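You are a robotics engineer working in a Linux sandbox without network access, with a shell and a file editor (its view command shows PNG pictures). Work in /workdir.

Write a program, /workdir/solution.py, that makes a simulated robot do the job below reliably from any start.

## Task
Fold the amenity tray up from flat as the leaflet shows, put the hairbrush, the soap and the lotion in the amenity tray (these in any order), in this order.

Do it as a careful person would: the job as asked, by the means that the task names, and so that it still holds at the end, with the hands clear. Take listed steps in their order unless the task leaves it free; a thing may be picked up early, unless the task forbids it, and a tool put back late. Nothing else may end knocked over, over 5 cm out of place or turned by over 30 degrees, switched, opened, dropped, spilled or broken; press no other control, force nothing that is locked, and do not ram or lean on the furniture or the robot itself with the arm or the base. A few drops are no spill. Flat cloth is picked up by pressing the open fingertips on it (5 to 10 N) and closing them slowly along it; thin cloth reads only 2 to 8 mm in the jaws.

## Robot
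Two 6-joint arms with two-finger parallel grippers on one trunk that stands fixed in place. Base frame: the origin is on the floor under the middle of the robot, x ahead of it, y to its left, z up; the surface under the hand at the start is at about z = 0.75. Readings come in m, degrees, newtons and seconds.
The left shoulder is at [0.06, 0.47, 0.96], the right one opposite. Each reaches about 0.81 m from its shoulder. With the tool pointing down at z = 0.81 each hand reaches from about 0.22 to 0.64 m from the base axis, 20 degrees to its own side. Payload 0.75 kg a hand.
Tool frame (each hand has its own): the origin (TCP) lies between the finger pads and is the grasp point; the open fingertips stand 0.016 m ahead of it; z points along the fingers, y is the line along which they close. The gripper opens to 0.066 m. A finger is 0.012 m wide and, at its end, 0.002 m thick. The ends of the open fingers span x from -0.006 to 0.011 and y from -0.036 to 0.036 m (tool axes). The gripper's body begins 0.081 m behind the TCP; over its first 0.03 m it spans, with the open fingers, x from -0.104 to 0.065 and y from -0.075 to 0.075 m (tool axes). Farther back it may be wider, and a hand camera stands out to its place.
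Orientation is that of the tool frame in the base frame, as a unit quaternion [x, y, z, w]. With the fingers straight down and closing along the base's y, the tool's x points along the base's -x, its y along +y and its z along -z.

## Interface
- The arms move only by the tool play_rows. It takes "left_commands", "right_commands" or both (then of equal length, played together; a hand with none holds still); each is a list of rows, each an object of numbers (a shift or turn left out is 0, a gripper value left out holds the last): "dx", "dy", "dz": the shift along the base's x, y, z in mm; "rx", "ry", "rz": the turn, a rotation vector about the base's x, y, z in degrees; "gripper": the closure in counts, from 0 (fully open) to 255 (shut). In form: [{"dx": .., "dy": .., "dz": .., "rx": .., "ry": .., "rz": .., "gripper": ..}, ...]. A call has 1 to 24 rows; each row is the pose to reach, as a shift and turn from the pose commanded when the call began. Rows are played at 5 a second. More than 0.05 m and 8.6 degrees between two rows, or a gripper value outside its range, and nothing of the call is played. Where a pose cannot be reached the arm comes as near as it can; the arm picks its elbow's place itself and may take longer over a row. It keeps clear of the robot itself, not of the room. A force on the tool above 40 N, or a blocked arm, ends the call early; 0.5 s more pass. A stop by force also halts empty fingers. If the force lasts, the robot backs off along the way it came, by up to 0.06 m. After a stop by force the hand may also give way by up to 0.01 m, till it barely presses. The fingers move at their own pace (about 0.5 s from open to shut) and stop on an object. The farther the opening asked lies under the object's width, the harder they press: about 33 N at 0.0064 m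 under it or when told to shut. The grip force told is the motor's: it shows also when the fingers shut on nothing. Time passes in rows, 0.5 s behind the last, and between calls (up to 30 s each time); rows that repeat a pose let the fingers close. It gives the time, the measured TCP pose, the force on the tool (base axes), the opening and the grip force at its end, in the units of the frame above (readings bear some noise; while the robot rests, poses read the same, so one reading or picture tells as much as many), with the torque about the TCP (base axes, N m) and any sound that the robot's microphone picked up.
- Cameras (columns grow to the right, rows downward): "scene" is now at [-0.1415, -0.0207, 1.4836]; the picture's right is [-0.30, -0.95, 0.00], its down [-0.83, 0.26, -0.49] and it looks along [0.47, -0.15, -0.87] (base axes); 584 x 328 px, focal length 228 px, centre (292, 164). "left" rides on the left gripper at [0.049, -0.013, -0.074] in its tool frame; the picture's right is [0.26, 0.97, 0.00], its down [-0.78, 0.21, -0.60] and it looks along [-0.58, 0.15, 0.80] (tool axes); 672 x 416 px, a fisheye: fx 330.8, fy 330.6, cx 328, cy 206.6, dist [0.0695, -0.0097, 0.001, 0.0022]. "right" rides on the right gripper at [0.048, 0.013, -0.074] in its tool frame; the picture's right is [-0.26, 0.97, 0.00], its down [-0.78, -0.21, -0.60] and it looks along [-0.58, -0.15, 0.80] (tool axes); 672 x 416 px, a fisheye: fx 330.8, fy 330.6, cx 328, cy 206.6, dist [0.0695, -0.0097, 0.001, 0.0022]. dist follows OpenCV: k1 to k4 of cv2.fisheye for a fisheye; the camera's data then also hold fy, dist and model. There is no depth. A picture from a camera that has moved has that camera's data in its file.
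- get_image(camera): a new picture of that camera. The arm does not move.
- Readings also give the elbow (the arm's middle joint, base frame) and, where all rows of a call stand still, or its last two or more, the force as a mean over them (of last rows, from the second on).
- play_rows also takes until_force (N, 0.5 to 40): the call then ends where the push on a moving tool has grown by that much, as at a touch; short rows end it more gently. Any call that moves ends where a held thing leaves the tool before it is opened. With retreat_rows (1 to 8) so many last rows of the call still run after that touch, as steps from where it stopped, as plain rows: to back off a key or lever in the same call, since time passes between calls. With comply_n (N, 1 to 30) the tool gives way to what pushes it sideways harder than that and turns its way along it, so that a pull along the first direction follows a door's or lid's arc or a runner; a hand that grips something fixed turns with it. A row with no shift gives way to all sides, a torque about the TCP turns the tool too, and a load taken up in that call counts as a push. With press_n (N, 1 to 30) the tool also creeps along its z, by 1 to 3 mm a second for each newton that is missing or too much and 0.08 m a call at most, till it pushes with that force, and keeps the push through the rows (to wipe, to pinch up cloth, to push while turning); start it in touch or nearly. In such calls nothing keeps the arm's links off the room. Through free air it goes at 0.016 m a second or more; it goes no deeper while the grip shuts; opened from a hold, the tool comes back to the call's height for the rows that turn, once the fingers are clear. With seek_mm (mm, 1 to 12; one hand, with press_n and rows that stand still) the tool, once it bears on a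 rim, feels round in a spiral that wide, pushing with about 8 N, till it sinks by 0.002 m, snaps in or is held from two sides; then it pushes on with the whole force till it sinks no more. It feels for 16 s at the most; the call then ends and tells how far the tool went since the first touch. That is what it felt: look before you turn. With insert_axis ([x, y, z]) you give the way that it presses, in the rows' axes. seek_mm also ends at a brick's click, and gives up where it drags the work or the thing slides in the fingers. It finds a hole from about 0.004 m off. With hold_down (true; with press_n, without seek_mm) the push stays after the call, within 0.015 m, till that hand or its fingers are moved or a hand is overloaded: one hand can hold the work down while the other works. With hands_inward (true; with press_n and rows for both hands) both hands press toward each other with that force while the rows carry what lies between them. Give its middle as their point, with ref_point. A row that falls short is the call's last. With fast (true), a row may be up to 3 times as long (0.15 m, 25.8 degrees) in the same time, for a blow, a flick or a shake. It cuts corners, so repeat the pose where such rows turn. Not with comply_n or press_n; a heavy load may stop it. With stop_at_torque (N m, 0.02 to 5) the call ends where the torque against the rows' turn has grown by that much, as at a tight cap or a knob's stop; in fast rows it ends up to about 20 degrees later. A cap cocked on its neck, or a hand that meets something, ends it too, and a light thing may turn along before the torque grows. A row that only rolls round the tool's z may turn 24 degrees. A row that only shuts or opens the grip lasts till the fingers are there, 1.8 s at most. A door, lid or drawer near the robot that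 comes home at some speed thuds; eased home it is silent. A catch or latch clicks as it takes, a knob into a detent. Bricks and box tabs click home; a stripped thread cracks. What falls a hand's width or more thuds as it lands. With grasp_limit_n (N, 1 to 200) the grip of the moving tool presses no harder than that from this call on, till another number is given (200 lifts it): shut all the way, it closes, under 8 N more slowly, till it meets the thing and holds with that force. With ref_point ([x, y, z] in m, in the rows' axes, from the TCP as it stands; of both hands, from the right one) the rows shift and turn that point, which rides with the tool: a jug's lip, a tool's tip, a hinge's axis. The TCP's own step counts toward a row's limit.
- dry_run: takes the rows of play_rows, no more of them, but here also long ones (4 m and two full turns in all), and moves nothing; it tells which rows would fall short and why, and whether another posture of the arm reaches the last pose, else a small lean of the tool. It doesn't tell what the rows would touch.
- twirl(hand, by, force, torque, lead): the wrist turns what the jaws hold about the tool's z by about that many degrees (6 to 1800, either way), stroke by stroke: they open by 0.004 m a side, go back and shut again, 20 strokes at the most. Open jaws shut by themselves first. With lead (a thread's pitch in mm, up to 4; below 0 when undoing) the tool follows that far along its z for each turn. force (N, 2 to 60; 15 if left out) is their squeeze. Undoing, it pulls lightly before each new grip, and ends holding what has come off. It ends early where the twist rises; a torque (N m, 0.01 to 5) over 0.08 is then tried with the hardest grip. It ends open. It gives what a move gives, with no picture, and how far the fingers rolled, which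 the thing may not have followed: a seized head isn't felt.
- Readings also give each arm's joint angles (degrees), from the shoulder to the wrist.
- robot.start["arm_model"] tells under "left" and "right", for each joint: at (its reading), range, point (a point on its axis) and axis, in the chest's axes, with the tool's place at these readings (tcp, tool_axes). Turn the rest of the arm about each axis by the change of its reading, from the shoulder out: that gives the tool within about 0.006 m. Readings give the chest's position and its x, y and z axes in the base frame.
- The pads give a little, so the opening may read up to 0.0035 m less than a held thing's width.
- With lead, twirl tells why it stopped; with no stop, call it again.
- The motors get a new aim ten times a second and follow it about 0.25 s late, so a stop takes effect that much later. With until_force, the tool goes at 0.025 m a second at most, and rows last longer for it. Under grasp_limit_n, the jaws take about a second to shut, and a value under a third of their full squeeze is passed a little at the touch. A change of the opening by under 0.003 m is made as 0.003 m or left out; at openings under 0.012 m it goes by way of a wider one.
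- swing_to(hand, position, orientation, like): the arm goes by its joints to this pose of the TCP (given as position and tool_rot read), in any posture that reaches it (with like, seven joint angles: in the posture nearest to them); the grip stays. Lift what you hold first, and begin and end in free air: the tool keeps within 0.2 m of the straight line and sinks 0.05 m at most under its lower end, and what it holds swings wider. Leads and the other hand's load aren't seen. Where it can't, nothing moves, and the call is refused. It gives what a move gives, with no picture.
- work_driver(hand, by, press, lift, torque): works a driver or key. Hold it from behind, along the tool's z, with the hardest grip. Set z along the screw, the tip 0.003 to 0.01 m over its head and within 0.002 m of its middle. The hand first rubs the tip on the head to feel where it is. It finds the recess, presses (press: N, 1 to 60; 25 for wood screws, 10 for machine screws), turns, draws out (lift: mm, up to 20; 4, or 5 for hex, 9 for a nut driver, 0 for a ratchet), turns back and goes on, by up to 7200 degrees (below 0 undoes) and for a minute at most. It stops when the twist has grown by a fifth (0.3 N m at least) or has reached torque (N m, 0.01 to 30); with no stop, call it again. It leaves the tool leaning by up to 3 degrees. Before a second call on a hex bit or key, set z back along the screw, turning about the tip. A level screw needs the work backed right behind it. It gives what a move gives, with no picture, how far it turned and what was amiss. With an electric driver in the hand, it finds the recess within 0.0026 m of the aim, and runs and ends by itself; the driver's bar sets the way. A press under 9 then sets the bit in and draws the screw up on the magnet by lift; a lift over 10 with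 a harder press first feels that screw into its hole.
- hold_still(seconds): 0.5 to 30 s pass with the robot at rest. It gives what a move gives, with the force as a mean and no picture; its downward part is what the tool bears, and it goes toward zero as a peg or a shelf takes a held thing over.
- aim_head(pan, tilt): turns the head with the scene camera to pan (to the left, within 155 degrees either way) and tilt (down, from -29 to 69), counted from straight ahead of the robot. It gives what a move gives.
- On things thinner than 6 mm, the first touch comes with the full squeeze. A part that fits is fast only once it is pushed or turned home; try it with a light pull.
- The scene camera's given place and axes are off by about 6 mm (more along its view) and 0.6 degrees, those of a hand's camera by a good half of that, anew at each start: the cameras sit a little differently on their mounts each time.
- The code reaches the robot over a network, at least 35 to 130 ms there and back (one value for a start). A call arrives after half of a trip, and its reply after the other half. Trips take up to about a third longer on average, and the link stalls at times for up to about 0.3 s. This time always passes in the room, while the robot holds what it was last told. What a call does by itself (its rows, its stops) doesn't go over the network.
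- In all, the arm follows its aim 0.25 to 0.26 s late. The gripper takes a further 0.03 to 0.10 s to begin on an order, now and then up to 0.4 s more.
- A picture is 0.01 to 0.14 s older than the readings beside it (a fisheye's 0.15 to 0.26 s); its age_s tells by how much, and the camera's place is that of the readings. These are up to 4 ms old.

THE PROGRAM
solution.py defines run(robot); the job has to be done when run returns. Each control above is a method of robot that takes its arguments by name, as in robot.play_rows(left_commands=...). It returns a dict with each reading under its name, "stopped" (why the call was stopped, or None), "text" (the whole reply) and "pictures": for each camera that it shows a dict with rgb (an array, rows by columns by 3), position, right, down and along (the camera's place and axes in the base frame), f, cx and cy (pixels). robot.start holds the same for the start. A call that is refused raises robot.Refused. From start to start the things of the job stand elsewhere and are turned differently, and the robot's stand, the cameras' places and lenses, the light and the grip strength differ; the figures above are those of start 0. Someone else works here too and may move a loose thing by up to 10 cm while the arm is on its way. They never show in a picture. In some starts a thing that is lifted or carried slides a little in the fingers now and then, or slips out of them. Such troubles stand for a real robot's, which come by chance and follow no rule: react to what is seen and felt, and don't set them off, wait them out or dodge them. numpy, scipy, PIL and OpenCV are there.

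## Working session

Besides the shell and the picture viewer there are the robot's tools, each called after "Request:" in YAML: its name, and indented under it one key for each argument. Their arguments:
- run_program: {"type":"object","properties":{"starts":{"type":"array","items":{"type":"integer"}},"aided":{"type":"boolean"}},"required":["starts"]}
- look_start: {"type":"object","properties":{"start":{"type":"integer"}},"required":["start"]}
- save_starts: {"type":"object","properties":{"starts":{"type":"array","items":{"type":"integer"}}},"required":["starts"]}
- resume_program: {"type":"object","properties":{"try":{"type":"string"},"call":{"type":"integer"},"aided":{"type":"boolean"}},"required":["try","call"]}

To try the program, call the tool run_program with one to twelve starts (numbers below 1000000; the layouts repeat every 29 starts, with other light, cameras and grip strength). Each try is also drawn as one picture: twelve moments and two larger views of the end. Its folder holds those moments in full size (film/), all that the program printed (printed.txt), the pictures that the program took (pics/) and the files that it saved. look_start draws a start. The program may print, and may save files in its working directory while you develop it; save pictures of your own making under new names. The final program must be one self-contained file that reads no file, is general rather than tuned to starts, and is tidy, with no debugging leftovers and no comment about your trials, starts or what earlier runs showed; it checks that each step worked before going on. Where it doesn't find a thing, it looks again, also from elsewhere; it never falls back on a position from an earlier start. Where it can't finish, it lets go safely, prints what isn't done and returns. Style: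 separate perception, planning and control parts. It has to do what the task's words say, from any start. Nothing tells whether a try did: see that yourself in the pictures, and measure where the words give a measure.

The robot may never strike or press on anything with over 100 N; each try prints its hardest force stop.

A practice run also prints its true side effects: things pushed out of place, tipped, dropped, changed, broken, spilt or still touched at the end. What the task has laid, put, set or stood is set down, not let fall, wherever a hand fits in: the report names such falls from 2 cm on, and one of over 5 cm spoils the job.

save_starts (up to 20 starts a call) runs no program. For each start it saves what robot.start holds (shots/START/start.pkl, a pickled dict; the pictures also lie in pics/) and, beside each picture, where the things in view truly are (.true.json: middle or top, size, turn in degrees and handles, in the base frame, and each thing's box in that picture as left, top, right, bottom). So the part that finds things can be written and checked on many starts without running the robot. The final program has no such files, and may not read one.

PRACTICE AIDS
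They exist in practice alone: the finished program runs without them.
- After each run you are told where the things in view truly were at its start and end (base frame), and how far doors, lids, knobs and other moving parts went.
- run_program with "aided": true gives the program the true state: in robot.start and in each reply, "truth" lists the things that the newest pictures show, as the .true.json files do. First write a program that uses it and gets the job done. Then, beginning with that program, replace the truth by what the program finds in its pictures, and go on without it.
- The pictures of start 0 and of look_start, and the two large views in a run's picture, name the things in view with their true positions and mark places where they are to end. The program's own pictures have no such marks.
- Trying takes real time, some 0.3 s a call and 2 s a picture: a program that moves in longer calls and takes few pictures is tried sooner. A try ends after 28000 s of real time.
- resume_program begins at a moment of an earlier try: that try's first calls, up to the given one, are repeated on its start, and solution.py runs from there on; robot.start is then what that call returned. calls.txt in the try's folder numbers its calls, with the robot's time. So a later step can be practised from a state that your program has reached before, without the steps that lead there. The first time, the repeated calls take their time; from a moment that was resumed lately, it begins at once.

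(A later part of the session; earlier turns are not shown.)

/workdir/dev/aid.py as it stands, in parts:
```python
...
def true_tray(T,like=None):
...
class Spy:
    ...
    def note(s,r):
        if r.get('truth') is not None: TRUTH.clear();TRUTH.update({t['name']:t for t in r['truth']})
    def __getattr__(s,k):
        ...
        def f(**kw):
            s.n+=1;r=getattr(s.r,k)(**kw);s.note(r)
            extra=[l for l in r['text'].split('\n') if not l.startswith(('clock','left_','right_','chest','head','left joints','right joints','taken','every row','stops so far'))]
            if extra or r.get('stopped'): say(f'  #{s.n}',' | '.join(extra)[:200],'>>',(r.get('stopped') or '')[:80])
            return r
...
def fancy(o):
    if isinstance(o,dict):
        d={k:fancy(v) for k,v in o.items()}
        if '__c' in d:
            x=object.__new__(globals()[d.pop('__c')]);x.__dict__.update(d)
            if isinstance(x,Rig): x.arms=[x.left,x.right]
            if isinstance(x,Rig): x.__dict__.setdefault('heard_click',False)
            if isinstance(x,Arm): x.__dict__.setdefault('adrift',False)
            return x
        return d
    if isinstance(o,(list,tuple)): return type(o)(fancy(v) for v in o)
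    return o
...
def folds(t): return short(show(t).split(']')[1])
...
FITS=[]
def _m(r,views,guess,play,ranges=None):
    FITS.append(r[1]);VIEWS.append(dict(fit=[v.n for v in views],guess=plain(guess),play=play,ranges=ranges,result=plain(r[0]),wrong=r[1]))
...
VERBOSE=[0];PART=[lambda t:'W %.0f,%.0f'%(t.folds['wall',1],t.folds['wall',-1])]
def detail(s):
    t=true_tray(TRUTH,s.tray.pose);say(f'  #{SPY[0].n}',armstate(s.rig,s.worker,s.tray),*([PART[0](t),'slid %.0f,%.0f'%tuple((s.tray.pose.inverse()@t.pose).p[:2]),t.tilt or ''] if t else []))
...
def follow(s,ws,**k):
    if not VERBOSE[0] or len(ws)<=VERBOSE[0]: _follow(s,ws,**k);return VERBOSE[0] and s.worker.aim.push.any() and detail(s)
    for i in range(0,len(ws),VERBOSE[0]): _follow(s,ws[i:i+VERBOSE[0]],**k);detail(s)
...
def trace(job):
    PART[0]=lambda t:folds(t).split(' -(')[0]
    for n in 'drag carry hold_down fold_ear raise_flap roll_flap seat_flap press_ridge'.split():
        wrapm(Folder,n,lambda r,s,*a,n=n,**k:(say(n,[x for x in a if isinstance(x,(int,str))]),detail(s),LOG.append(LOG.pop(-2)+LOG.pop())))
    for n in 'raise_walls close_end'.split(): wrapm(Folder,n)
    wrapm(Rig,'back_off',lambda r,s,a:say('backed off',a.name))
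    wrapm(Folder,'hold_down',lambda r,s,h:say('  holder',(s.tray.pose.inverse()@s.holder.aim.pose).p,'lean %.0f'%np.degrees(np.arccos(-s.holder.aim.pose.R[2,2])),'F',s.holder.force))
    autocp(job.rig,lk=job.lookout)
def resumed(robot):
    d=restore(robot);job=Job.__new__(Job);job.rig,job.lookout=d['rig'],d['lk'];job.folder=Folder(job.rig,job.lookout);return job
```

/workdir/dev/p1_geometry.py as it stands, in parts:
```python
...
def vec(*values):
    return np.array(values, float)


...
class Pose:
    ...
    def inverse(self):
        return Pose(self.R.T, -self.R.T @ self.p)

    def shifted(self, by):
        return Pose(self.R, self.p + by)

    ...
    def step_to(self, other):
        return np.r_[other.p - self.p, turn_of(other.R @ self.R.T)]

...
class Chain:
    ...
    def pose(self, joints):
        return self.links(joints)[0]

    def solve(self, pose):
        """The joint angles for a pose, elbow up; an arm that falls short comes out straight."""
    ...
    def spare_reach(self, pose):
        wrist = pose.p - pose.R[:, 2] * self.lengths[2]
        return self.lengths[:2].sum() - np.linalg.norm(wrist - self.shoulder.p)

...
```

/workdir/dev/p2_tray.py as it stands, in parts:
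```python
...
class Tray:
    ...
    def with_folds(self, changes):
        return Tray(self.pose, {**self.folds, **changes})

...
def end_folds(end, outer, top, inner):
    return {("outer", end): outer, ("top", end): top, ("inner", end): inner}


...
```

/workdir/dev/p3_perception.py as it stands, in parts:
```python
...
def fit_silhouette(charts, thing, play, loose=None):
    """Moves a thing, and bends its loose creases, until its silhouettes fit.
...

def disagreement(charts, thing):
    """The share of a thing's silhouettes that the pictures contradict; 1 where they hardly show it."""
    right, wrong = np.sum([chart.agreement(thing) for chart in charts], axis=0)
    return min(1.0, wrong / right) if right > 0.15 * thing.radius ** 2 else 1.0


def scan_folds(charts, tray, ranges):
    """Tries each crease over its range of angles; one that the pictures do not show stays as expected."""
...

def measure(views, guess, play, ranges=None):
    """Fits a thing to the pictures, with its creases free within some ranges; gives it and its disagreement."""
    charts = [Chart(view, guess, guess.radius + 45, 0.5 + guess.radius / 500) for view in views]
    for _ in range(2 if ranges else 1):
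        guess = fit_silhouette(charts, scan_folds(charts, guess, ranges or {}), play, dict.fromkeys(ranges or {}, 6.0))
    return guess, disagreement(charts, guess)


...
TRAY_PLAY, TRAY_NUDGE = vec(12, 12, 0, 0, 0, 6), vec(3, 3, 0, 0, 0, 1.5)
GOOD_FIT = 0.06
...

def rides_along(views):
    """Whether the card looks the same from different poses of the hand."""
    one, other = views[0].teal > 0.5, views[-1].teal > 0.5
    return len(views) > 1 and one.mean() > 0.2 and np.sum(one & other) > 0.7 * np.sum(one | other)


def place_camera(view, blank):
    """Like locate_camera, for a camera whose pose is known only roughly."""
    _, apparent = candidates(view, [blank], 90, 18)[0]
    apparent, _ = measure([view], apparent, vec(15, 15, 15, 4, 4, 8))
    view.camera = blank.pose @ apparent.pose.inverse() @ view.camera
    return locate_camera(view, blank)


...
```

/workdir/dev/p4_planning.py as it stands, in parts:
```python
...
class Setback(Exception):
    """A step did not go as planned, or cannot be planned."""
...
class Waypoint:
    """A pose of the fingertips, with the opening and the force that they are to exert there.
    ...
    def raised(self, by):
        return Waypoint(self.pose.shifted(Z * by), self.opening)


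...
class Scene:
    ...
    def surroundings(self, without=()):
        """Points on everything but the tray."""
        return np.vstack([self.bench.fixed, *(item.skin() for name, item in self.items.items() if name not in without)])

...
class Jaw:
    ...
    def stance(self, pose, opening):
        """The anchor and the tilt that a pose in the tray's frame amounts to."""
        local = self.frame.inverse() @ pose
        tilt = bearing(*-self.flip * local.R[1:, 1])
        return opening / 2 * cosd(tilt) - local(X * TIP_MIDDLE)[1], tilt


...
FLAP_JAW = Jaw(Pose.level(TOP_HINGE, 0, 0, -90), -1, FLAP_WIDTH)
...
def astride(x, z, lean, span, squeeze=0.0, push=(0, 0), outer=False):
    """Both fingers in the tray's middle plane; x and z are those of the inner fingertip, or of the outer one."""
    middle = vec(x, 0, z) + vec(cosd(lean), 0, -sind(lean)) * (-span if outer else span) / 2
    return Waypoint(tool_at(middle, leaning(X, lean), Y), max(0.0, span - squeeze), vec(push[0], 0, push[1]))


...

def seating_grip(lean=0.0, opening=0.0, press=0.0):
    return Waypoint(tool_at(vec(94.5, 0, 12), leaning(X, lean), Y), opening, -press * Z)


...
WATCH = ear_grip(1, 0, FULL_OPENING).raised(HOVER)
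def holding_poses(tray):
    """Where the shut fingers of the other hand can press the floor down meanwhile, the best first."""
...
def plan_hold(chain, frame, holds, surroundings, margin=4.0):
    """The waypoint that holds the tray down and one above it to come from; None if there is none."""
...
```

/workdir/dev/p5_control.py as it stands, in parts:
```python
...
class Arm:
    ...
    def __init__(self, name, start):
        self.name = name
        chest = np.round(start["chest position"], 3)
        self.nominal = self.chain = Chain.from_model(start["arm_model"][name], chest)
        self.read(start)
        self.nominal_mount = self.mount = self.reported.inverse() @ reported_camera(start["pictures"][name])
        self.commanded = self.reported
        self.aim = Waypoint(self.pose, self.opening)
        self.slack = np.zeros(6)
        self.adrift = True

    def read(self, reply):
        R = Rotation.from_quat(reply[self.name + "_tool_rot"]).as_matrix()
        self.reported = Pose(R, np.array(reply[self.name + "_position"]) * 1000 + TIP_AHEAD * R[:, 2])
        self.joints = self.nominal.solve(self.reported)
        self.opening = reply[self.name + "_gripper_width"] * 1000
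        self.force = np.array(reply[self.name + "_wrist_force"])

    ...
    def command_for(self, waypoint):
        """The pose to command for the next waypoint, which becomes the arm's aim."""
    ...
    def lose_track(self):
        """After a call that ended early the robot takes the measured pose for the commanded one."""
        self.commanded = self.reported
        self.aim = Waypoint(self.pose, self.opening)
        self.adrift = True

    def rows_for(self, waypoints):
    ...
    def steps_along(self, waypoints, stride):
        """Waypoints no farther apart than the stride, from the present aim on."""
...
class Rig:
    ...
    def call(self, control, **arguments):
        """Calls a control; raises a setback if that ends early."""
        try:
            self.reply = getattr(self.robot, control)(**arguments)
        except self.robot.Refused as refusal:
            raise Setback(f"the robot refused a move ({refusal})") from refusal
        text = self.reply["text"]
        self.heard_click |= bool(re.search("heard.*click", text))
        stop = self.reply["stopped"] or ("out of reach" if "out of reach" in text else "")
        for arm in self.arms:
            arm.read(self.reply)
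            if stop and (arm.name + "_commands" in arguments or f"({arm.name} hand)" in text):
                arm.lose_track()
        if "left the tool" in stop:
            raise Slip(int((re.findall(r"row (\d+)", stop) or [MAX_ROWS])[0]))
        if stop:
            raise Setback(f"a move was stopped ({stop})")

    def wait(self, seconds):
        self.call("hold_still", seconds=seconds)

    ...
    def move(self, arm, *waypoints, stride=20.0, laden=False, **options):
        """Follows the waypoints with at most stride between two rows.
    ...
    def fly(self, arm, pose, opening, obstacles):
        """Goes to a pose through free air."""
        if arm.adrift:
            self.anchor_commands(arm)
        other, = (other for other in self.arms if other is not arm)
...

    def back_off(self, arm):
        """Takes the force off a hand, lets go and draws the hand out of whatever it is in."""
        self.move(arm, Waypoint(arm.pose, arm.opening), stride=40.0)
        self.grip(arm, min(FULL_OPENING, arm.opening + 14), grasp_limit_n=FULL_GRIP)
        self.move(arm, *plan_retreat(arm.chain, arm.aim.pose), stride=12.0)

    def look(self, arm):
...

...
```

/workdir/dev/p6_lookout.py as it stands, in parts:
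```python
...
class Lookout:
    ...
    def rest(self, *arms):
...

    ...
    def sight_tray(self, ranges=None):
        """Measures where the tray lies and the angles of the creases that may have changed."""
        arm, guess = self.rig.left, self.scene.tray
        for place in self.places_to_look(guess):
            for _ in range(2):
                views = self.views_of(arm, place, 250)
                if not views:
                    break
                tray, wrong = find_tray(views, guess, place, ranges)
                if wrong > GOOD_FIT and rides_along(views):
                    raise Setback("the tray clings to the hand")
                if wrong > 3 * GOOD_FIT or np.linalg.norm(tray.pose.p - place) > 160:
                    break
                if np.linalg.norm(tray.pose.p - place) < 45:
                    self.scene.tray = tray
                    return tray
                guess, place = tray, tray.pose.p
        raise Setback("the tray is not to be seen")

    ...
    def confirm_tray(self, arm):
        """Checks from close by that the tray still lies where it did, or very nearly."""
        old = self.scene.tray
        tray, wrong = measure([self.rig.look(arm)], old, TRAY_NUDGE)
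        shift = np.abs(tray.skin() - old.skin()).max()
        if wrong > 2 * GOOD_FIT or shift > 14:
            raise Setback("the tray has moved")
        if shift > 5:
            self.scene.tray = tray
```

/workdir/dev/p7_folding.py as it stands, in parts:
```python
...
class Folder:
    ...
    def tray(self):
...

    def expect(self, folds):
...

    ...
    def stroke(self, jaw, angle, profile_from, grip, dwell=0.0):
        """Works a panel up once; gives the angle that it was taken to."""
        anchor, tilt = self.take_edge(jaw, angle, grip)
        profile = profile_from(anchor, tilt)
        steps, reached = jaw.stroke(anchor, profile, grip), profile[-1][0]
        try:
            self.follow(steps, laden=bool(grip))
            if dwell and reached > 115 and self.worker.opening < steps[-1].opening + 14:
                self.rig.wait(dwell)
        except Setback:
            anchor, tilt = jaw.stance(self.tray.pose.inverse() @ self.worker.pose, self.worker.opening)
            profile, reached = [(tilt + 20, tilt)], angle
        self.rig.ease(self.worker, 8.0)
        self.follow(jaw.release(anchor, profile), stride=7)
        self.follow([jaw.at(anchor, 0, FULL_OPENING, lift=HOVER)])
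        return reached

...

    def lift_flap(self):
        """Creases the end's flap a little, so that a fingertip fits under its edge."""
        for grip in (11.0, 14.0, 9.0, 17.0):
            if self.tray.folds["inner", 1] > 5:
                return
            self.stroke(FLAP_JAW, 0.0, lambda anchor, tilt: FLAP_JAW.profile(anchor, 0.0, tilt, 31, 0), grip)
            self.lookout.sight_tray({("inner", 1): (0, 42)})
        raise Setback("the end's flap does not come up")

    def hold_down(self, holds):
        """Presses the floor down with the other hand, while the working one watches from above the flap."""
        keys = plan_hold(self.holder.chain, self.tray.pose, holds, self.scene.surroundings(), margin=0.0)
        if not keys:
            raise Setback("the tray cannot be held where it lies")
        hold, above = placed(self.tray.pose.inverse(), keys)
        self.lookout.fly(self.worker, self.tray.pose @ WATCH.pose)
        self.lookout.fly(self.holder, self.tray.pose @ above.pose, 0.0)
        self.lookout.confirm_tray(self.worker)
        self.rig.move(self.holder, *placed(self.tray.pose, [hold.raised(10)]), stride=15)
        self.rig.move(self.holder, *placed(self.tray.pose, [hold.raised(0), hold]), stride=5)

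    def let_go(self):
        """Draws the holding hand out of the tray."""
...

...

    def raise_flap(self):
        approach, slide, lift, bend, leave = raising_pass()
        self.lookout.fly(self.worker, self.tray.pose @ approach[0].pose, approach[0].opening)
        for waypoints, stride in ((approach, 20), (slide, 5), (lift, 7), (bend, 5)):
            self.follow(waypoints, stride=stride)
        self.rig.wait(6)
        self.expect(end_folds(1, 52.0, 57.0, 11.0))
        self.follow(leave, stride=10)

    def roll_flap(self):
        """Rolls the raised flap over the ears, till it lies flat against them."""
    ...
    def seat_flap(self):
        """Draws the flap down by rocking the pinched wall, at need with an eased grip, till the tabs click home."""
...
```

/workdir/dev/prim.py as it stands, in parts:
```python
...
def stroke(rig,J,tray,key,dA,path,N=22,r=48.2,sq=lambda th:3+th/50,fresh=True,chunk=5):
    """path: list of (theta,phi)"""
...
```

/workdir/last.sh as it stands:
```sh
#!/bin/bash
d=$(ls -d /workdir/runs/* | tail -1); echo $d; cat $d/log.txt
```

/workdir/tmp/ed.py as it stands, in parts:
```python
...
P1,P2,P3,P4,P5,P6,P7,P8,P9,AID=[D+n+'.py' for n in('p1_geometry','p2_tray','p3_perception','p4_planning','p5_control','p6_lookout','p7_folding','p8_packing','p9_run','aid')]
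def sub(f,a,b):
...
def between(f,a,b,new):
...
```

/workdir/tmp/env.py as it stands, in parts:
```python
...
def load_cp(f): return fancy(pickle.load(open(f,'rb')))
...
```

```bash
cd /workdir; grep -h -E "^(hold_down|raise_flap|roll_flap|seat_flap)" runs/076_start*/log.txt | sed -E 's/tip .* W [0-9]+,[0-9]+//' | sed -E 's/\[\] +//' | awk '/^hold_down/{h=$0} /^raise_flap/{r=$0; getline n; print h " || " r " || " n}' | sed -E 's/(hold_down|raise_flap|roll_flap|slid -?[0-9]+,-?[0-9]+)//g' | cut -c1-150; cat tmp/vw.py; cat tmp/env.py
```

```text
 #296  +(e -8,nan o 0,0,9)   ||  #325  +(e nan,86 o 52,55,12)   ||  #331  +(e 90,90 o 90,80,100)  
 #406  +(e -11,nan o 0,1,16)   ||  #435  +(e 83,87 o nan,5,63)   ||  #516  +(e 86,nan o 46,0,54)  
 #315  +(e -12,-38 o 0,0,9)   ||  #345  +(e nan,86 o 52,56,12)   ||  #351  +(e 90,90 o 90,80,100)  
 #409  +(e -38,nan o 0,0,8)   ||  #438  +(e 85,86 o nan,55,10)   ||  #444  +(e 90,90 o 90,80,100)  
 #411  +(e -17,nan o 0,0,16)   ||  #441  +(e nan,86 o 50,47,19)   ||  #447  +(e 90,90 o 90,79,101)  
 #303  +(e -13,nan o 0,0,20)   ||  #332  +(e 84,nan o 51,46,22)   ||  #338  +(e 90,90 o 90,72,108)  
 #504  +(e -37,nan o 0,1,30)   ||  #533  +(e 83,nan o 37,2,64)   ||  #291  +(e -12,nan o 0,0,10)  
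 #504  +(e -37,nan o 0,1,30)   ||  #320  +(e nan,86 o 52,55,12)   ||  #326  +(e 90,90 o 90,80,100)  
 #382  +(e -31,nan o 0,0,9)   ||  #411  +(e 85,86 o nan,54,12)   ||  #417 tip 97,-1,16 e 2,-1,4 F 2,6,6 w 8.5/0 G 29  W 88,nan +(e 90,90 o 90,80,100) 
 #363  +(e -18,nan o 0,0,8)   ||  #392  +(e 84,87 o 52,57,10)   ||  #398  +(e 90,90 o 90,80,101)  
 #455  +(e -13,nan o 0,0,8)   ||  #484  +(e 85,87 o nan,49,11)   ||  #490  +(e 90,90 o 90,81,100)  
 #350  +(e -15,nan o 0,0,15)   ||  #379  +(e nan,87 o 51,51,17)   ||  #385  +(e 90,90 o 90,80,100)  
 #443  +(e -11,nan o 0,0,9)   ||  #472  +(e 85,87 o nan,56,11)   ||  #478  +(e 90,90 o 90,76,104)  
 #277  +(e -13,nan o 0,1,8)   ||  #307  +(e nan,87 o 51,53,11)   ||  #313  +(e 90,90 o 90,74,107)  
exec(open('/workdir/tmp/env.py').read())
def load_views(d):
    V=pickle.load(open(d+'/views.pkl','rb'));out={};F=[]
    for v in V:
        if 'fit' in v: F.append(v);continue
        rgb=cv2.imdecode(np.frombuffer(v['png'],np.uint8),1)[...,::-1];q=fancy(v['view'])
        w=View(dict(rgb=rgb,f=q['focal'][0],fy=q['focal'][1],cx=q['centre'][0],cy=q['centre'][1],model='fisheye' if q['fisheye'] is not None else '',dist=q['fisheye']),q['camera'])
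        w.hidden=np.frombuffer(zlib.decompress(v['hidden']),np.uint8).reshape(rgb.shape[:2]).copy();w.truth=v['truth'];w.n=v['n'];w.cam=v['cam'];w.G=fancy(v['G']);w.tool=fancy(v['tool']);w.opening=v['opening'];out[v['n']]=w
    return out,[fancy(f) for f in F]
def label(im,s): im=np.ascontiguousarray(im);cv2.putText(im,s,(5,22),0,0.7,(255,255,0),2);return im
if __name__=='__main__':
    V,F=load_views(sys.argv[1]);lo,hi=int(sys.argv[2]),int(sys.argv[3]);ims=[]
    for n,v in V.items():
        if lo<=n<=hi:
            fs=[f for f in F if n in f['fit']];im=v.rgb.copy()
            if fs: im=outline(v,[min(fs,key=lambda f:f['wrong'])['result']],im)
            ims.append(label(im,f"{n} "+' '.join('%.2f'%f['wrong'] for f in fs)))
            print(n,v.cam,v.camera.p,show(true_tray(v.truth))[:90],[(f['result'].pose.p[:2],round(f['result'].pose.yaw)) for f in fs])
    montage(ims,int(sys.argv[4]) if len(sys.argv)>4 else 3,float(sys.argv[5]) if len(sys.argv)>5 else 0.6)
import sys,glob,pickle,json,time
exec(''.join(open(f).read() for f in sorted(glob.glob('/workdir/dev/p[0-9]*.py')))+open('/workdir/dev/aid.py').read())
def load_cp(f): return fancy(pickle.load(open(f,'rb')))
def start(s): return pickle.load(open(f'/workdir/shots/{s}/start.pkl','rb'))
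def truth(s):
    T={}
    for f in glob.glob(f'/workdir/shots/{s}/pics/*.true.json'):
        d=json.load(open(f));d=d if isinstance(d,list) else d.get('things',d)
        for t in d: T[t['name']]=t
    return T
def montage(ims,cols,scale=1):
    h=max(i.shape[0] for i in ims);w=max(i.shape[1] for i in ims);ims=[cv2.copyMakeBorder(np.ascontiguousarray(i),0,h-i.shape[0],0,w-i.shape[1],0) for i in ims]
    while len(ims)%cols: ims.append(ims[0]*0)
    cv2.imwrite('/workdir/tmp/m.png',cv2.resize(np.vstack([np.hstack(ims[i:i+cols]) for i in range(0,len(ims),cols)])[...,::-1],None,fx=scale,fy=scale,interpolation=cv2.INTER_AREA if scale<1 else cv2.INTER_CUBIC))
def outline(v,things,im=None,col=(255,0,0)):
    im=v.rgb.copy() if im is None else im
    for t in things:
        m=v.paint(np.zeros_like(v.hidden),t.solids());im[(m-cv2.erode(m,np.ones((3,3),np.uint8)))>0]=col
    return im
```

```bash
cd /workdir; grep -n "confirm_tray the" runs/076_start{2,9,18}/log.txt | cut -c1-60; python3 tmp/vw.py runs/076_start9 369 420 3 0.55 | cut -c1-200 | head -12
```

```text
runs/076_start2/log.txt:46:#404 !! confirm_tray the tray has
runs/076_start2/log.txt:62:#482 !! confirm_tray the tray has
runs/076_start2/log.txt:78:#558 !! confirm_tray the tray has
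runs/076_start2/log.txt:84:#575 !! confirm_tray the tray has
runs/076_start2/log.txt:89:#589 !! confirm_tray the tray has
runs/076_start9/log.txt:43:#379 !! confirm_tray the tray has
runs/076_start9/log.txt:51:#404 !! confirm_tray the tray has
runs/076_start9/log.txt:61:#431 !! confirm_tray the tray has
runs/076_start9/log.txt:69:#456 !! confirm_tray the tray has
runs/076_start9/log.txt:77:#481 !! confirm_tray the tray has
runs/076_start9/log.txt:85:#506 !! confirm_tray the tray has
runs/076_start18/log.txt:65:#509 !! confirm_tray the tray ha
runs/076_start18/log.txt:73:#534 !! confirm_tray the tray ha
runs/076_start18/log.txt:81:#559 !! confirm_tray the tray ha
runs/076_start18/log.txt:89:#584 !! confirm_tray the tray ha
runs/076_start18/log.txt:97:#610 !! confirm_tray the tray ha
runs/076_start18/log.txt:105:#635 !! confirm_tray the tray h
369 left [309.2  85.5 970.8] [409.7 130.2 79.2] W 90,88 +(e -33,-13 o -0,1,nan) -(e 90,90 o 89,90,89) [(array([415.2, 132.3]), 80)]
374 left [374.9 205.6 933.4] [409.8 130.1 79.1] W 90,88 +(e -33,nan o -0,1,8) -(e 90,90 o 89,90,89) [(array([413.1, 132.8]), 80)]
379 left [390.4 210.6 932. ] [410.2 131.4 79.1] W 90,88 +(e -33,nan o 0,1,8) -(e 90,90 o 89,90,89) [(array([416.5, 134.6]), 80)]
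391 left [411.5 235.7 977.3] [410.7 132.0 79.2] W 90,88 +(e -33,-13 o 0,1,8) -(e 90,nan o 89,90,89) [(array([416.4, 134.3]), 80)]
394 left [308.2  81.4 970.5] [410.7 132.1 79.2] W 90,88 +(e -33,-13 o 0,1,nan) -(e 90,90 o 89,90,89) [(array([416.4, 134.3]), 80)]
399 left [375.8 208.  933.6] [410.7 132.0 79.2] W 90,88 +(e -33,nan o 0,1,8) -(e 90,90 o 89,90,89) [(array([413.8, 135.4]), 79)]
404 left [392.8 213.6 932.4] [411.1 133.7 79.1] W 90,88 +(e -33,nan o 0,1,8) -(e 90,90 o 89,90,89) [(array([417.2, 137.2]), 80)]
418 left [412.4 237.7 977.9] [400.5 117.2 79.2] W 90,88 +(e -33,-13 o 0,1,8) -(e 90,nan o 89,90,89) [(array([406.2, 119.5]), 80)]
```

View /workdir/tmp/m.png

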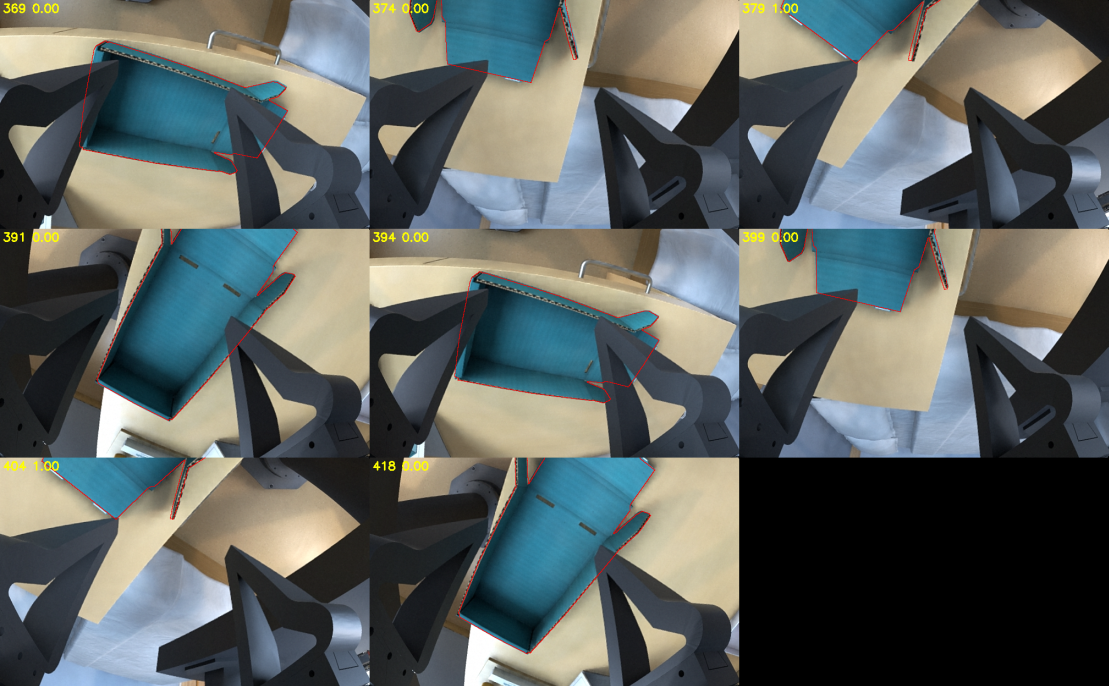

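```bash
cd /workdir; ls runs/076_start2 | tr '\n' ' '; echo; sed -n '399,410p' runs/076_start2/calls.txt | cut -c1-260; echo; grep -n -B1 -A2 "force on the tool" runs/076_start18/log.txt | cut -c1-170 | head -40
```

```text
calls.txt cp107.pkl cp124.pkl cp141.pkl cp158.pkl cp175.pkl cp193.pkl cp210.pkl cp227.pkl cp247.pkl cp261.pkl cp278.pkl cp295.pkl cp361.pkl cp377.pkl cp394.pkl cp421.pkl cp438.pkl cp455.pkl cp472.pkl cp497.pkl cp553.pkl cp570.pkl cp584.pkl cp90.pkl film.png log.txt printed.txt solution.py views.pkl 
399 913.9 s get_image
400 915.8 s play_rows
401 917.6 s play_rows
402 919.8 s play_rows
403 920.8 s hold_still
404 920.9 s get_image
405 921.8 s play_rows
406 922.8 s play_rows
407 924.0 s play_rows
408 924.8 s play_rows
409 926.0 s play_rows
410 928.8 s play_rows

20-#218 sight 0.000 0.000 err [ 0.6 -0.1] 0.0 T [479.5 234.7 -87.1] W 69,79 |  W 68,80 +(e 0,-2 o 0,0,0) -(e 0,2 o 0,0,0)
21:  #225 stopped in row 24 (left hand): the force on the tool passed its limit at 47 N (the readings are from after the stop); the commanded pose is now the measured one
22-#228 stroke at [ 0. 59.] 0 from 67.9 to 67.9
23-#235 sight 0.000 0.000 err [0.7 0. ] 0.0 T [473.6 227.6 -85.2] W 60,79 |  W 59,81 +(e 0,-2 o 0,0,0) -(e 0,2 o 0,0,0)
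24:  #242 stopped in row 22 (left hand): the force on the tool passed its limit at 44 N (the readings are from after the stop); the commanded pose is now the measured one
25-#245 stroke at [ 0. 59.] 0 from 58.6 to 58.6
26-#252 sight 0.000 0.000 err [0.6 1.7] -0.0 T [476.4 224.8 -85.1] W 75,79 |  W 77,78 +(e 0,-2 o 0,0,0) -(e 0,2 o 0,0,0)
27:  #259 stopped in row 20 (left hand): the force on the tool passed its limit at 48 N (the readings are from after the stop); the commanded pose is now the measured one
28-#262 stroke at [ 0. 59.] 0 from 76.6 to 76.6
29-#269 sight 0.000 0.000 err [1.2 0.9] 0.1 T [476.8 220.9 -85.7] W 76,79 |  W 76,79 +(e 0,-2 o 0,0,0) -(e 0,2 o 0,0,0)
30:  #276 stopped in row 24 (left hand): the force on the tool passed its limit at 46 N (the readings are from after the stop); the commanded pose is now the measured one
31-#279 stroke at [-30.  59.] 0 from 76.1 to 76.1
32-#286 sight 0.000 0.000 err [0.5 1.1] -0.0 T [479.7 217.1 -86.6] W 70,79 |  W 72,79 +(e 0,-2 o 0,0,0) -(e 0,2 o 0,0,0)
33:  #293 stopped in row 24 (left hand): the force on the tool passed its limit at 46 N (the readings are from after the stop); the commanded pose is now the measured one
34-#296 stroke at [-30.  59.] 0 from 71.5 to 71.5
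35-#303 sight 0.000 0.000 err [0.5 0.3] 0.0 T [473.5 209.6 -85.3] W 62,79 |  W 61,80 +(e 0,-2 o 0,0,0) -(e 0,2 o 0,0,0)
36:  #310 stopped in row 21 (left hand): the force on the tool passed its limit at 45 N (the readings are from after the stop); the commanded pose is now the measured one
37-#313 stroke at [-30.  59.] 0 from 61.3 to 61.3
38-#320 sight 0.000 0.000 err [0.8 1.9] -0.1 T [474.1 207.6 -85.2] W 78,79 |  W 80,78 +(e 0,-2 o 0,0,0) -(e 0,2 o 0,0,0)
```

```bash
cd /workdir; cat > tmp/t1.py <<'E'
exec(open('/workdir/tmp/env.py').read())
d=load_cp('runs/076_start2/cp394.pkl');rig=d['rig'];sc=d['lk'].scene;a=rig.right
keys=plan_hold(a.chain,sc.tray.pose,holding_poses(sc.tray),sc.surroundings(),0.0);h=keys[0]
print(a.chain.solve(h.pose),a.chain.spare_reach(h.pose),h.push)
a.aim=h.raised(10);c0=a.command_for(h.raised(0));c1=a.command_for(h);print(c0.step_to(c1))
for dz in (0,1,-1):
  a.aim=h;a.commanded=c1;print(a.rows_for(a.steps_along([Waypoint(h.pose.shifted(vec(1,2,dz)),0)],40)))
E
python3 tmp/t1.py; sed -n '/^class Chain/,$p' dev/p1_geometry.py | head -120
```

```text
[ 59.2  55.6  65.4  16.3  25.8 154.7] 63.951366911497985 [  0.   0. -15.]
[ -9.7 -15.1 -32.   -3.6   2.1   0.3]
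[{'dx': 9.00023981401182, 'dy': 16.05576043502498, 'dz': 30.779318312433475, 'rx': 3.3189916812097477, 'ry': -1.8588222788172395, 'rz': -0.4755230515463303, 'gripper': 255}]
[{'dx': 7.9646888892250445, 'dy': 16.60965956850424, 'dz': 31.780251737181743, 'rx': 3.3210772048687067, 'ry': -1.856498294111352, 'rz': -0.37528851419237874, 'gripper': 255}]
[{'dx': 7.0265699236082355, 'dy': 17.146007970293013, 'dz': 29.778389316479434, 'rx': 3.3217206095368734, 'ry': -1.8525106109400264, 'rz': -0.27794072547546195, 'gripper': 255}]
class Chain:
    """An arm's kinematics. Poses are those of the tool's axes at the fingertips."""
    sense: float
    shoulder: Pose
    lengths: np.ndarray
    zero: np.ndarray
    limits: np.ndarray

    @staticmethod
    def from_model(model, chest):
        points = (np.array(model["point"]) + chest) * 1000
        tcp = (np.array(model["tcp"]) + chest) * 1000
        upper, fore, hand = points[3] - points[1], points[5] - points[3], tcp - points[5]
        lean = bearing(upper[2], np.dot(upper, np.cross(model["axis"][1], Z))) - model["at"][1]
        lengths = np.linalg.norm([upper, fore, hand], axis=1) + [0, 0, TIP_AHEAD]
        return Chain(np.sign(model["axis"][0][2]), Pose(p=points[1]), lengths,
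                     vec(0, lean, -90 - lean, 0, 0, 0), np.array(model["range"])[JOINTS])

    def links(self, joints):
        """The fingertips' pose, and each joint's axis and a point on it."""
        q = joints + self.zero
        s = self.sense
        waist = self.shoulder.R @ turn(Z * s * q[0])
        elbow = self.shoulder.p + waist @ vec(sind(q[1]), 0, cosd(q[1])) * self.lengths[0]
        forearm = waist @ turn(Y * (q[1] + q[2])) @ turn(X * s * q[3])
        wrist = elbow + forearm[:, 0] * self.lengths[1]
        hand = forearm @ turn(Y * q[4]) @ turn(X * s * q[5])
        axes = [s * waist[:, 2], waist[:, 1], waist[:, 1], s * forearm[:, 0], forearm[:, 1], s * hand[:, 0]]
        points = [self.shoulder.p, self.shoulder.p, elbow, wrist, wrist, wrist]
        return Pose(hand @ TOOL_IN_LINK, wrist + hand[:, 0] * self.lengths[2]), np.array(axes), np.array(points)

    def pose(self, joints):
        return self.links(joints)[0]

    def solve(self, pose):
        """The joint angles for a pose, elbow up; an arm that falls short comes out straight."""
        local = self.shoulder.inverse() @ pose
        wrist = local.p - local.R[:, 2] * self.lengths[2]
        a, b = self.lengths[:2]
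        span = np.clip(np.linalg.norm(wrist), 100, a + b - 1e-6)
        heading = bearing(wrist[0], wrist[1])
        rise = bearing(np.hypot(wrist[0], wrist[1]), wrist[2])
        lean = 90 - rise - np.degrees(np.arccos((a * a + span * span - b * b) / (2 * a * span)))
        pitch = np.degrees(np.arccos((b * b + span * span - a * a) / (2 * b * span))) - rise
        M = (turn(Z * heading) @ turn(Y * pitch)).T @ local.R @ TOOL_IN_LINK.T
        bend = np.degrees(np.arccos(np.clip(M[0, 0], -1, 1)))
        s = self.sense
        return vec(s * heading, lean, pitch - lean, s * bearing(-M[2, 0], M[1, 0]), bend,
                   s * bearing(M[0, 2], M[0, 1])) - self.zero

    def spare_reach(self, pose):
        wrist = pose.p - pose.R[:, 2] * self.lengths[2]
        return self.lengths[:2].sum() - np.linalg.norm(wrist - self.shoulder.p)

    def reaches(self, pose, margin=0.0):
        joints = self.solve(pose)
        room = np.minimum(joints - self.limits[:, 0], self.limits[:, 1] - joints)
        return self.spare_reach(pose) > 2 + margin and room.min() > 2.5 + margin / 2 and joints[4] > 6 + margin / 2

    def way(self, start, goal):
        """Poses on the straight line to the goal, turned as the joints would turn the tool."""
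        first, last = self.solve(start), self.solve(goal)
        count = int(max(np.abs(last - first).max() / 5.5, np.linalg.norm(goal.p - start.p) / 28)) + 1
        poses = []
        for share in np.arange(1, count + 1) / count:
            by_joints = self.pose(first + share * (last - first))
            straight = Pose(by_joints.R, start.p + share * (goal.p - start.p))
            poses.append(straight)
            outward = unit(straight.p - straight.R[:, 2] * self.lengths[2] - self.shoulder.p)
            straight.p -= outward * max(0.0, min(15.0, self.spare_reach(by_joints)) - self.spare_reach(straight))
        return poses[:-1] + [goal]

    def loads(self, joints, contact):
        """The joints' torques from gravity (N m), and their torques per newton at a point of the tool."""
        tip, axes, points = self.links(joints)
        shoulder, elbow, wrist = points[1:4]
        masses = [(1, 0.80, (shoulder + 2 * elbow) / 3), (2, 0.32, 0.65 * elbow + 0.35 * wrist),
                  (3, 0.41, 0.15 * elbow + 0.85 * wrist), (4, 0.12, wrist + 45 * tip.R[:, 2]),
                  (5, 0.65, tip((-8, 0, -126)))]
        gravity = np.zeros(6)
        for link, mass, centre in masses:
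            lever = (centre - points) / 1000
            torque = 9.81 * mass * (lever[:, 0] * axes[:, 1] - lever[:, 1] * axes[:, 0])
            gravity[:link + 1] += torque[:link + 1]
        return gravity, np.cross(axes, tip(contact) - points) / 1000

    def corrected(self, errors):
        """The chain with errors of its joints' zeros (6), its mounting (5) and its two long links."""
        return replace(self, zero=self.zero + errors[:6],
                       shoulder=self.shoulder.nudged(np.r_[errors[6:11], 0]),
                       lengths=self.lengths + np.r_[errors[11:13], 0])


SAG_PER_NM = vec(0, 0.158, 0.160, 0.75, 0.5, 0)
GIVE_PER_NM = vec(0.25, 0.245, 0.25, 0.65, 0.65, 0.65)
FRICTION = vec(0.19, 0.16, 0.37, 0.16, 0.09, 0.29)
FRICTION_PER_NM = vec(0.03, 0.076, 0.02, 0.1, 0.15, 0)

# A finger in the fingertips' frame; its y counts from half the opening.
TIP_MIDDLE, TIP_HALF_WIDTH = 3.2, 4.9
FINGER_EDGES = [((8.1, 2.05, 0), (16.4, 19.55, -40.5), 0.08, 0.9),
                ((8.1, 0.05, 0), (-1.7, 0.05, 0), 0.25, 0.75),
                ((-1.7, 0.05, 0), (-21.6, 5.6, -55.5), 0.05, 0.95)]
FINGER_SECTIONS = [(0, -1.7, 8.1, 0, 2), (-40, -16, 16.4, 4, 19.5), (-52, -21, 19.5, 4, 22),
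                   (-62, -24, 30, 2, 22), (-74, -27, 31, 2, 22), (-96, -22, 22, 2, 22)]
# The rail, the motor, the hand camera, a bracket and the wrist.
HAND_BODY = [box_corners((-22, 22), (-76, 76), (-122, -96)), box_corners((-40, 30), (-22, 22), (-150, -96)),
             box_corners((22, 65), (-26, 26), (-112, -85)), box_corners((-115, -40), (-26, 26), (-158, -112)),
             box_corners((-35, 35), (-35, 35), (-250, -150))]
PLATFORM_FRONT, PLATFORM_TOP = 200.0, 835.0


def finger_pieces(opening):
    """The corners of the convex pieces that make up both fingers."""
    rings = [box_corners((x0, x1), (y0 + opening / 2, y1 + opening / 2), (z,))
             for z, x0, x1, y0, y1 in FINGER_SECTIONS]
    return [np.vstack(pair) * (1, side, 1) for side in SIDES for pair in zip(rings, rings[1:])]


def faces_of(pieces):
```

```bash
cd /workdir; cp -r dev dev_bak_ctx5; cat tmp/ed.py; cat dev/build.py; cat > tmp/e.py <<'E'
exec(open('/workdir/tmp/ed.py').read())
# refusal restores the state
sub(P5,'''        except self.robot.Refused as refusal:
            raise Setback(f"the robot refused a move ({refusal})") from refusal
''','''        except self.robot.Refused as refusal:
            for arm in self.arms:
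                arm.commanded, arm.aim = arm.accepted
            raise Setback(f"the robot refused a move ({refusal})") from refusal
''')
sub(P5,'''                arm.lose_track()
        if "left''','''                arm.lose_track()
            arm.accepted = arm.commanded, arm.aim
        if "left''')
sub(P5,'''        self.slack = np.zeros(6)
''','''        self.accepted = self.commanded, self.aim
        self.slack = np.zeros(6)
''')
sub(P5,"self.move(arm, Waypoint(arm.pose, arm.opening), stride=40.0)","self.move(arm, Waypoint(arm.pose, arm.opening), stride=12.0)")
sub(AID,"x.__dict__.setdefault('adrift',False)","x.__dict__.setdefault('adrift',False);x.__dict__.setdefault('accepted',(x.commanded,x.aim))")
# perception
sub(P3,"right > 0.15 * thing.radius ** 2","right > least * thing.radius ** 2")
sub(P3,"def disagreement(charts, thing):","def disagreement(charts, thing, least):")
sub(P3,"def measure(views, guess, play, ranges=None):","def measure(views, guess, play, ranges=None, least=0.15):")
sub(P3,'''    for _ in range(2 if ranges else 1):
        guess = fit_silhouette(charts, scan_folds(charts, guess, ranges or {}), play, dict.fromkeys(ranges or {}, 6.0))
    return guess, disagreement(charts, guess)''','''    if not ranges:
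        guess = fit_silhouette(charts, guess, play)
    for _ in range(2 if ranges else 0):
        guess = fit_silhouette(charts, scan_folds(charts, guess, ranges), play, dict.fromkeys(ranges, 6.0))
        guess = guess.with_folds({name: np.clip(guess.folds[name], *span) for name, span in ranges.items()})
    return guess, disagreement(charts, guess, least)''')
between(P3,"def rides_along(views):","def place_camera","")
sub(P6,'''                if wrong > GOOD_FIT and rides_along(views):
                    raise Setback("the tray clings to the hand")
''','')
sub(P6,"measure([self.rig.look(arm)], old, TRAY_NUDGE)","measure([self.rig.look(arm)], old, TRAY_NUDGE, least=0.02)")
sub(AID,"def _m(r,views,guess,play,ranges=None):","def _m(r,views,guess,play,ranges=None,**k):")
# strokes
sub(P7,'''            anchor, tilt = jaw.stance(self.tray.pose.inverse() @ self.worker.pose, self.worker.opening)
            profile, reached = [(tilt + 20, tilt)], angle
''','''            anchor, tilt = jaw.stance(self.tray.pose.inverse() @ self.worker.pose, self.worker.opening)
            profile, reached = [(tilt + 20, tilt)], np.interp(tilt - 3, *np.transpose(profile)[::-1])
''')
sub(P7,'''            if dwell and reached > 115''','''            if grip and self.worker.opening < steps[-1].opening + 3:
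                reached = angle
            if dwell and reached > 115''')
between(P7,"    def lift_flap(self):","    def hold_down",'''    def lift_flap(self):
        """Creases the end's flap just so far that a fingertip fits under its edge; more would spoil the roll."""
        for grip in (11.0, 14.0, 9.0, 17.0):
            if self.tray.folds["inner", 1] > 5:
                return
            reached = self.stroke(FLAP_JAW, 0.0, lambda anchor, tilt: FLAP_JAW.profile(anchor, 0.0, tilt, 31, 0), grip)
            self.expect({("inner", 1): max(0.0, 0.58 * reached - 12.5)})
            self.lookout.sight_tray()
        raise Setback("the end's flap does not come up")

''')
sub(P7,'''    def raise_flap(self):
''','''    def flatten_flap(self):
        """Wipes a flap that has bent in the wrong place flat again."""
        wipe = flattening_pass()
        self.lookout.fly(self.worker, self.tray.pose @ wipe[0].pose, 0.0)
        self.follow(wipe[:-1], stride=6)
        self.rig.wait(20)
        self.follow(wipe[-1:])
        self.expect(end_folds(1, 0.0, 0.0, 0.0))

    def raise_flap(self):
''')
sub(P4,'''def seating_grip(''','''def flattening_pass():
    return [astride(x, z, 15, 0, push=(0, -press)) for x, z, press in
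            ((114, 110, 0), (114, 60, 0), (135, 25, 0), (160, 8, 0), (190, 3, 0), (190, 3, 8), (190, 110, 0))]


def seating_grip(''')
E
python3 tmp/e.py; cat > dev/e3.py <<'E'
def experiment(robot):
    job=resumed(robot);trace(job);lk=job.lookout;rig=job.rig;f=job.folder
    f.expect({**end_folds(1,47.,2.,54.),('ear',1,1):85.,('ear',1,-1):85.})
    f.hold_down(holding_poses(f.tray))
    VERBOSE[0]=0
    f.flatten_flap();rig.look(rig.left);detail(f)
    f.let_go();lk.rest(rig.right);lk.sight_tray()
    t=true_tray(TRUTH,f.tray.pose);lk.fly(rig.left,f.tray.pose@WATCH.pose);rig.look(rig.left);detail(f);t=true_tray(TRUTH,f.tray.pose)
    f.expect({('inner',1):float(np.nan_to_num(t.folds['inner',1]))})
    f.lift_flap();f.hold_down(holding_poses(f.tray));f.raise_flap();rig.look(rig.left);detail(f)
    f.roll_flap();f.seat_flap()
E
python3 dev/build.py e3 runs/076_start1/cp473.pkl
```

```text
D='/workdir/dev/'
P1,P2,P3,P4,P5,P6,P7,P8,P9,AID=[D+n+'.py' for n in('p1_geometry','p2_tray','p3_perception','p4_planning','p5_control','p6_lookout','p7_folding','p8_packing','p9_run','aid')]
def sub(f,a,b):
    s=open(f).read();assert s.count(a)==1,(f,a,s.count(a));open(f,'w').write(s.replace(a,b))
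def between(f,a,b,new):
    s=open(f).read();i=s.index(a);j=s.index(b,i) if b else len(s);open(f,'w').write(s[:i]+new+s[j:])
def append(f,new): open(f,'a').write(new)
import sys,glob,base64,zlib
src=''.join(open(f).read() for f in sorted(glob.glob('/workdir/dev/p[0-9]*.py')))
if len(sys.argv)>1:
    src+=open('/workdir/dev/aid.py').read()+''.join(open(f'/workdir/dev/{e}.py').read() for e in sys.argv[1].split(','))
    if len(sys.argv)>2: src+='\nSTATE=%r\n'%base64.b64encode(zlib.compress(open(sys.argv[2],'rb').read()))
src=src.rstrip()+'\n'
compile(src,'solution.py','exec');open('/workdir/solution.py','w').write(src)
```

Request:
resume_program:
  try: "076_start1"
  call: 473
  aided: true

```text
start 1: the program ran to its end; ended at 1105 s after 1 calls; force stops 1, the hardest at 49 N; side effects: none; picture: runs/077_start1/film.png
truly, at the start (base frame, m): amenity tray middle [0.473, 0.091, 0.751], turned 79.0 degrees; hairbrush middle [0.391, -0.389, 0.768], turned -4.0 degrees; amenity tray inside top [0.469, 0.092, 0.753], turned 79.0 degrees; soap middle [0.357, -0.303, 0.769], turned -4.0 degrees; lotion middle [0.447, -0.31, 0.795], turned -4.0 degrees; toiletries board middle [0.394, -0.341, 0.754], turned -4.0 degrees; folding leaflet middle [0.631, -0.361, 0.883], turned -92.0 degrees; amenity tray back wall middle [0.391, 0.108, 0.751], turned to -0.0 degrees (shut 90.0, open 0.0); amenity tray left back ear middle [0.369, -0.011, 0.751], turned to 0.0 degrees (shut 90.0, open 0.0); amenity tray left inner wall middle [0.438, -0.082, 0.751], turned to -0.0 degrees (shut 90.0, open 0.0); amenity tray left wall top middle [0.443, -0.056, 0.751], turned to -0.0 degrees (shut 90.0, open 0.0); amenity tray left outer wall middle [0.449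, -0.029, 0.751], turned to 0.0 degrees (shut 90.0, open 0.0); amenity tray right back ear middle [0.416, 0.226, 0.751], turned to -0.0 degrees (shut 90.0, open 0.0); amenity tray left front ear middle [0.529, -0.043, 0.751], turned to -0.0 degrees (shut 90.0, open 0.0); amenity tray right outer wall middle [0.497, 0.212, 0.751], turned to 0.0 degrees (shut 90.0, open 0.0); amenity tray right wall top middle [0.502, 0.238, 0.751], turned to -0.0 degrees (shut 90.0, open 0.0)
truly, at the end (base frame, m): amenity tray middle [0.387, 0.077, 0.751], turned -115.0 degrees; hairbrush middle [0.391, -0.389, 0.768], turned -4.0 degrees; amenity tray inside top [0.391, 0.075, 0.753], turned -115.0 degrees; soap middle [0.357, -0.303, 0.769], turned -4.0 degrees; lotion middle [0.447, -0.31, 0.795], turned -4.0 degrees; amenity tray left inner wall middle [0.442, 0.196, 0.815], turned to 54.0 degrees (shut 90.0, open 0.0); amenity tray left wall top middle [0.443, 0.198, 0.789], turned to 0.4 degrees (shut 90.0, open 0.0); amenity tray left outer wall middle [0.435, 0.181, 0.769], turned to 46.6 degrees (shut 90.0, open 0.0); amenity tray left front ear middle [0.397, 0.179, 0.774], turned to 86.0 degrees (shut 90.0, open 0.0); amenity tray left back ear middle [0.458, 0.15, 0.775], turned to 87.3 degrees (shut 90.0, open 0.0); amenity tray front wall middle [0.333, 0.102, 0.776], turned to 89.6 degrees (shut 90.0, open 0.0); toiletries board middle [0.394, -0.341, 0.754], turned -4.0 degrees; amenity tray back wall middle [0.441, 0.052, 0.776], turned to 88.2 degrees (shut 90.0, open 0.0); left desk drawer middle [0.466, 0.135, 0.628], slid to 0.0 (shut 0.0, open 0.36); teaspoon middle [0.335, -0.71, 0.757], turned -82.0 degrees; amenity tray right wall top middle [0.347, -0.009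, 0.8], turned to 90.4 degrees (shut 90.0, open 0.0)
truly, parts that move: amenity tray back wall turns from 90 (shut) to 0 (open) degrees: -0 at the start, -0 to 145.4 on the way, 88.2 at the end; amenity tray left back ear turns from 90 (shut) to 0 (open) degrees: 0 at the start, -20.4 to 146.4 on the way, 87.3 at the end; amenity tray left inner wall turns from 90 (shut) to 0 (open) degrees: -0 at the start, -0 to 109.1 on the way, 54 at the end; amenity tray left wall top turns from 90 (shut) to 0 (open) degrees: -0 at the start, -11.8 to 15.6 on the way, 0.4 at the end; amenity tray left outer wall turns from 90 (shut) to 0 (open) degrees: 0 at the start, -0.1 to 88.9 on the way, 46.6 at the end; amenity tray right back ear turns from 90 (shut) to 0 (open) degrees: -0 at the start, -20.4 to 137.9 on the way, 89.5 at the end; amenity tray left front ear turns from 90 (shut) to 0 (open) degrees: -0 at the start, -24.5 to 132.9 on the way, 86 at the end; amenity tray right outer wall turns from 90 (shut) to 0 (open) degrees: 0 at the start, -0.1 to 90.5 on the way, 89.4 at the end
```

```bash
cd /workdir; ./last.sh | cut -c1-200
```

```text
/workdir/runs/077_start1
  #474 left hand out of reach, approached as far as the arm can: row 17 (row 17: joint 6 at its end (1 is at the shoulder); short by 0.012 m and 7.0 degrees) >> 
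#474 !! hold_down a move was stopped (out of reach)
#474 !! hold_down a move was stopped (out of reach)
le "solution.py", line 2092, in g
    try: r=f(*a,**k)
           ~^^^^^^^^
  File "solution.py", line 2092, in g
    try: r=f(*a,**k)
           ~^^^^^^^^
  File "solution.py", line 1834, in hold_down
    self.lookout.fly(self.worker, self.tray.pose @ WATCH.pose)
    ~~~~~~~~~~~~~~~~^^^^^^^^^^^^^^^^^^^^^^^^^^^^^^^^^^^^^^^^^^
  File "solution.py", line 1590, in fly
    self.rig.fly(arm, pose, opening, self.scene.everything(without))
    ~~~~~~~~~~~~^^^^^^^^^^^^^^^^^^^^^^^^^^^^^^^^^^^^^^^^^^^^^^^^^^^^
  File "solution.py", line 1551, in fly
    self.move(arm, *plan_flight(arm.chain, arm.aim.pose, pose, opening, obstacles), stride=30.0)
    ~~~~~~~~~^^^^^^^^^^^^^^^^^^^^^^^^^^^^^^^^^^^^^^^^^^^^^^^^^^^^^^^^^^^^^^^^^^^^^^^^^^^^^^^^^^^
  File "solution.py", line 1529, in move
    self.call("play_rows", **{arm.name + "_commands": arm.rows_for(batch)}, **options)
    ~~~~~~~~~^^^^^^^^^^^^^^^^^^^^^^^^^^^^^^^^^^^^^^^^^^^^^^^^^^^^^^^^^^^^^^^^^^^^^^^^^
  File "solution.py", line 1504, in call
    raise Setback(f"a move was stopped ({stop})")
<run_path>.Setback: a move was stopped (out of reach)

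calls 474 real 6.5
```

```bash
cd /workdir; cat > tmp/e.py <<'E'
exec(open('/workdir/tmp/ed.py').read())
sub(P5,'''                arm.lose_track()
            arm.accepted''','''                arm.lose_track()
            arm.adrift |= bool(stop)
            arm.accepted''')
sub(P5,'''        self.aim = Waypoint(self.pose, self.opening)
        self.adrift = True

''','''        self.aim = Waypoint(self.pose, self.opening)

''')
sub(AID,"s.n+=1;r=getattr(s.r,k)(**kw);s.note(r)","r=getattr(s.r,k)(**kw);s.n+=1;s.note(r)")
E
python3 tmp/e.py; sed -n '466,474p' runs/076_start1/calls.txt; python3 dev/build.py e3 runs/076_start1/cp473.pkl
```

```text
466 1085.7 s play_rows
467 1087.3 s play_rows
468 1088.3 s hold_still
469 1088.4 s get_image
470 1092.7 s play_rows
471 1093.7 s hold_still
472 1093.8 s get_image
473 1098.6 s play_rows
474 1104.2 s play_rows
```

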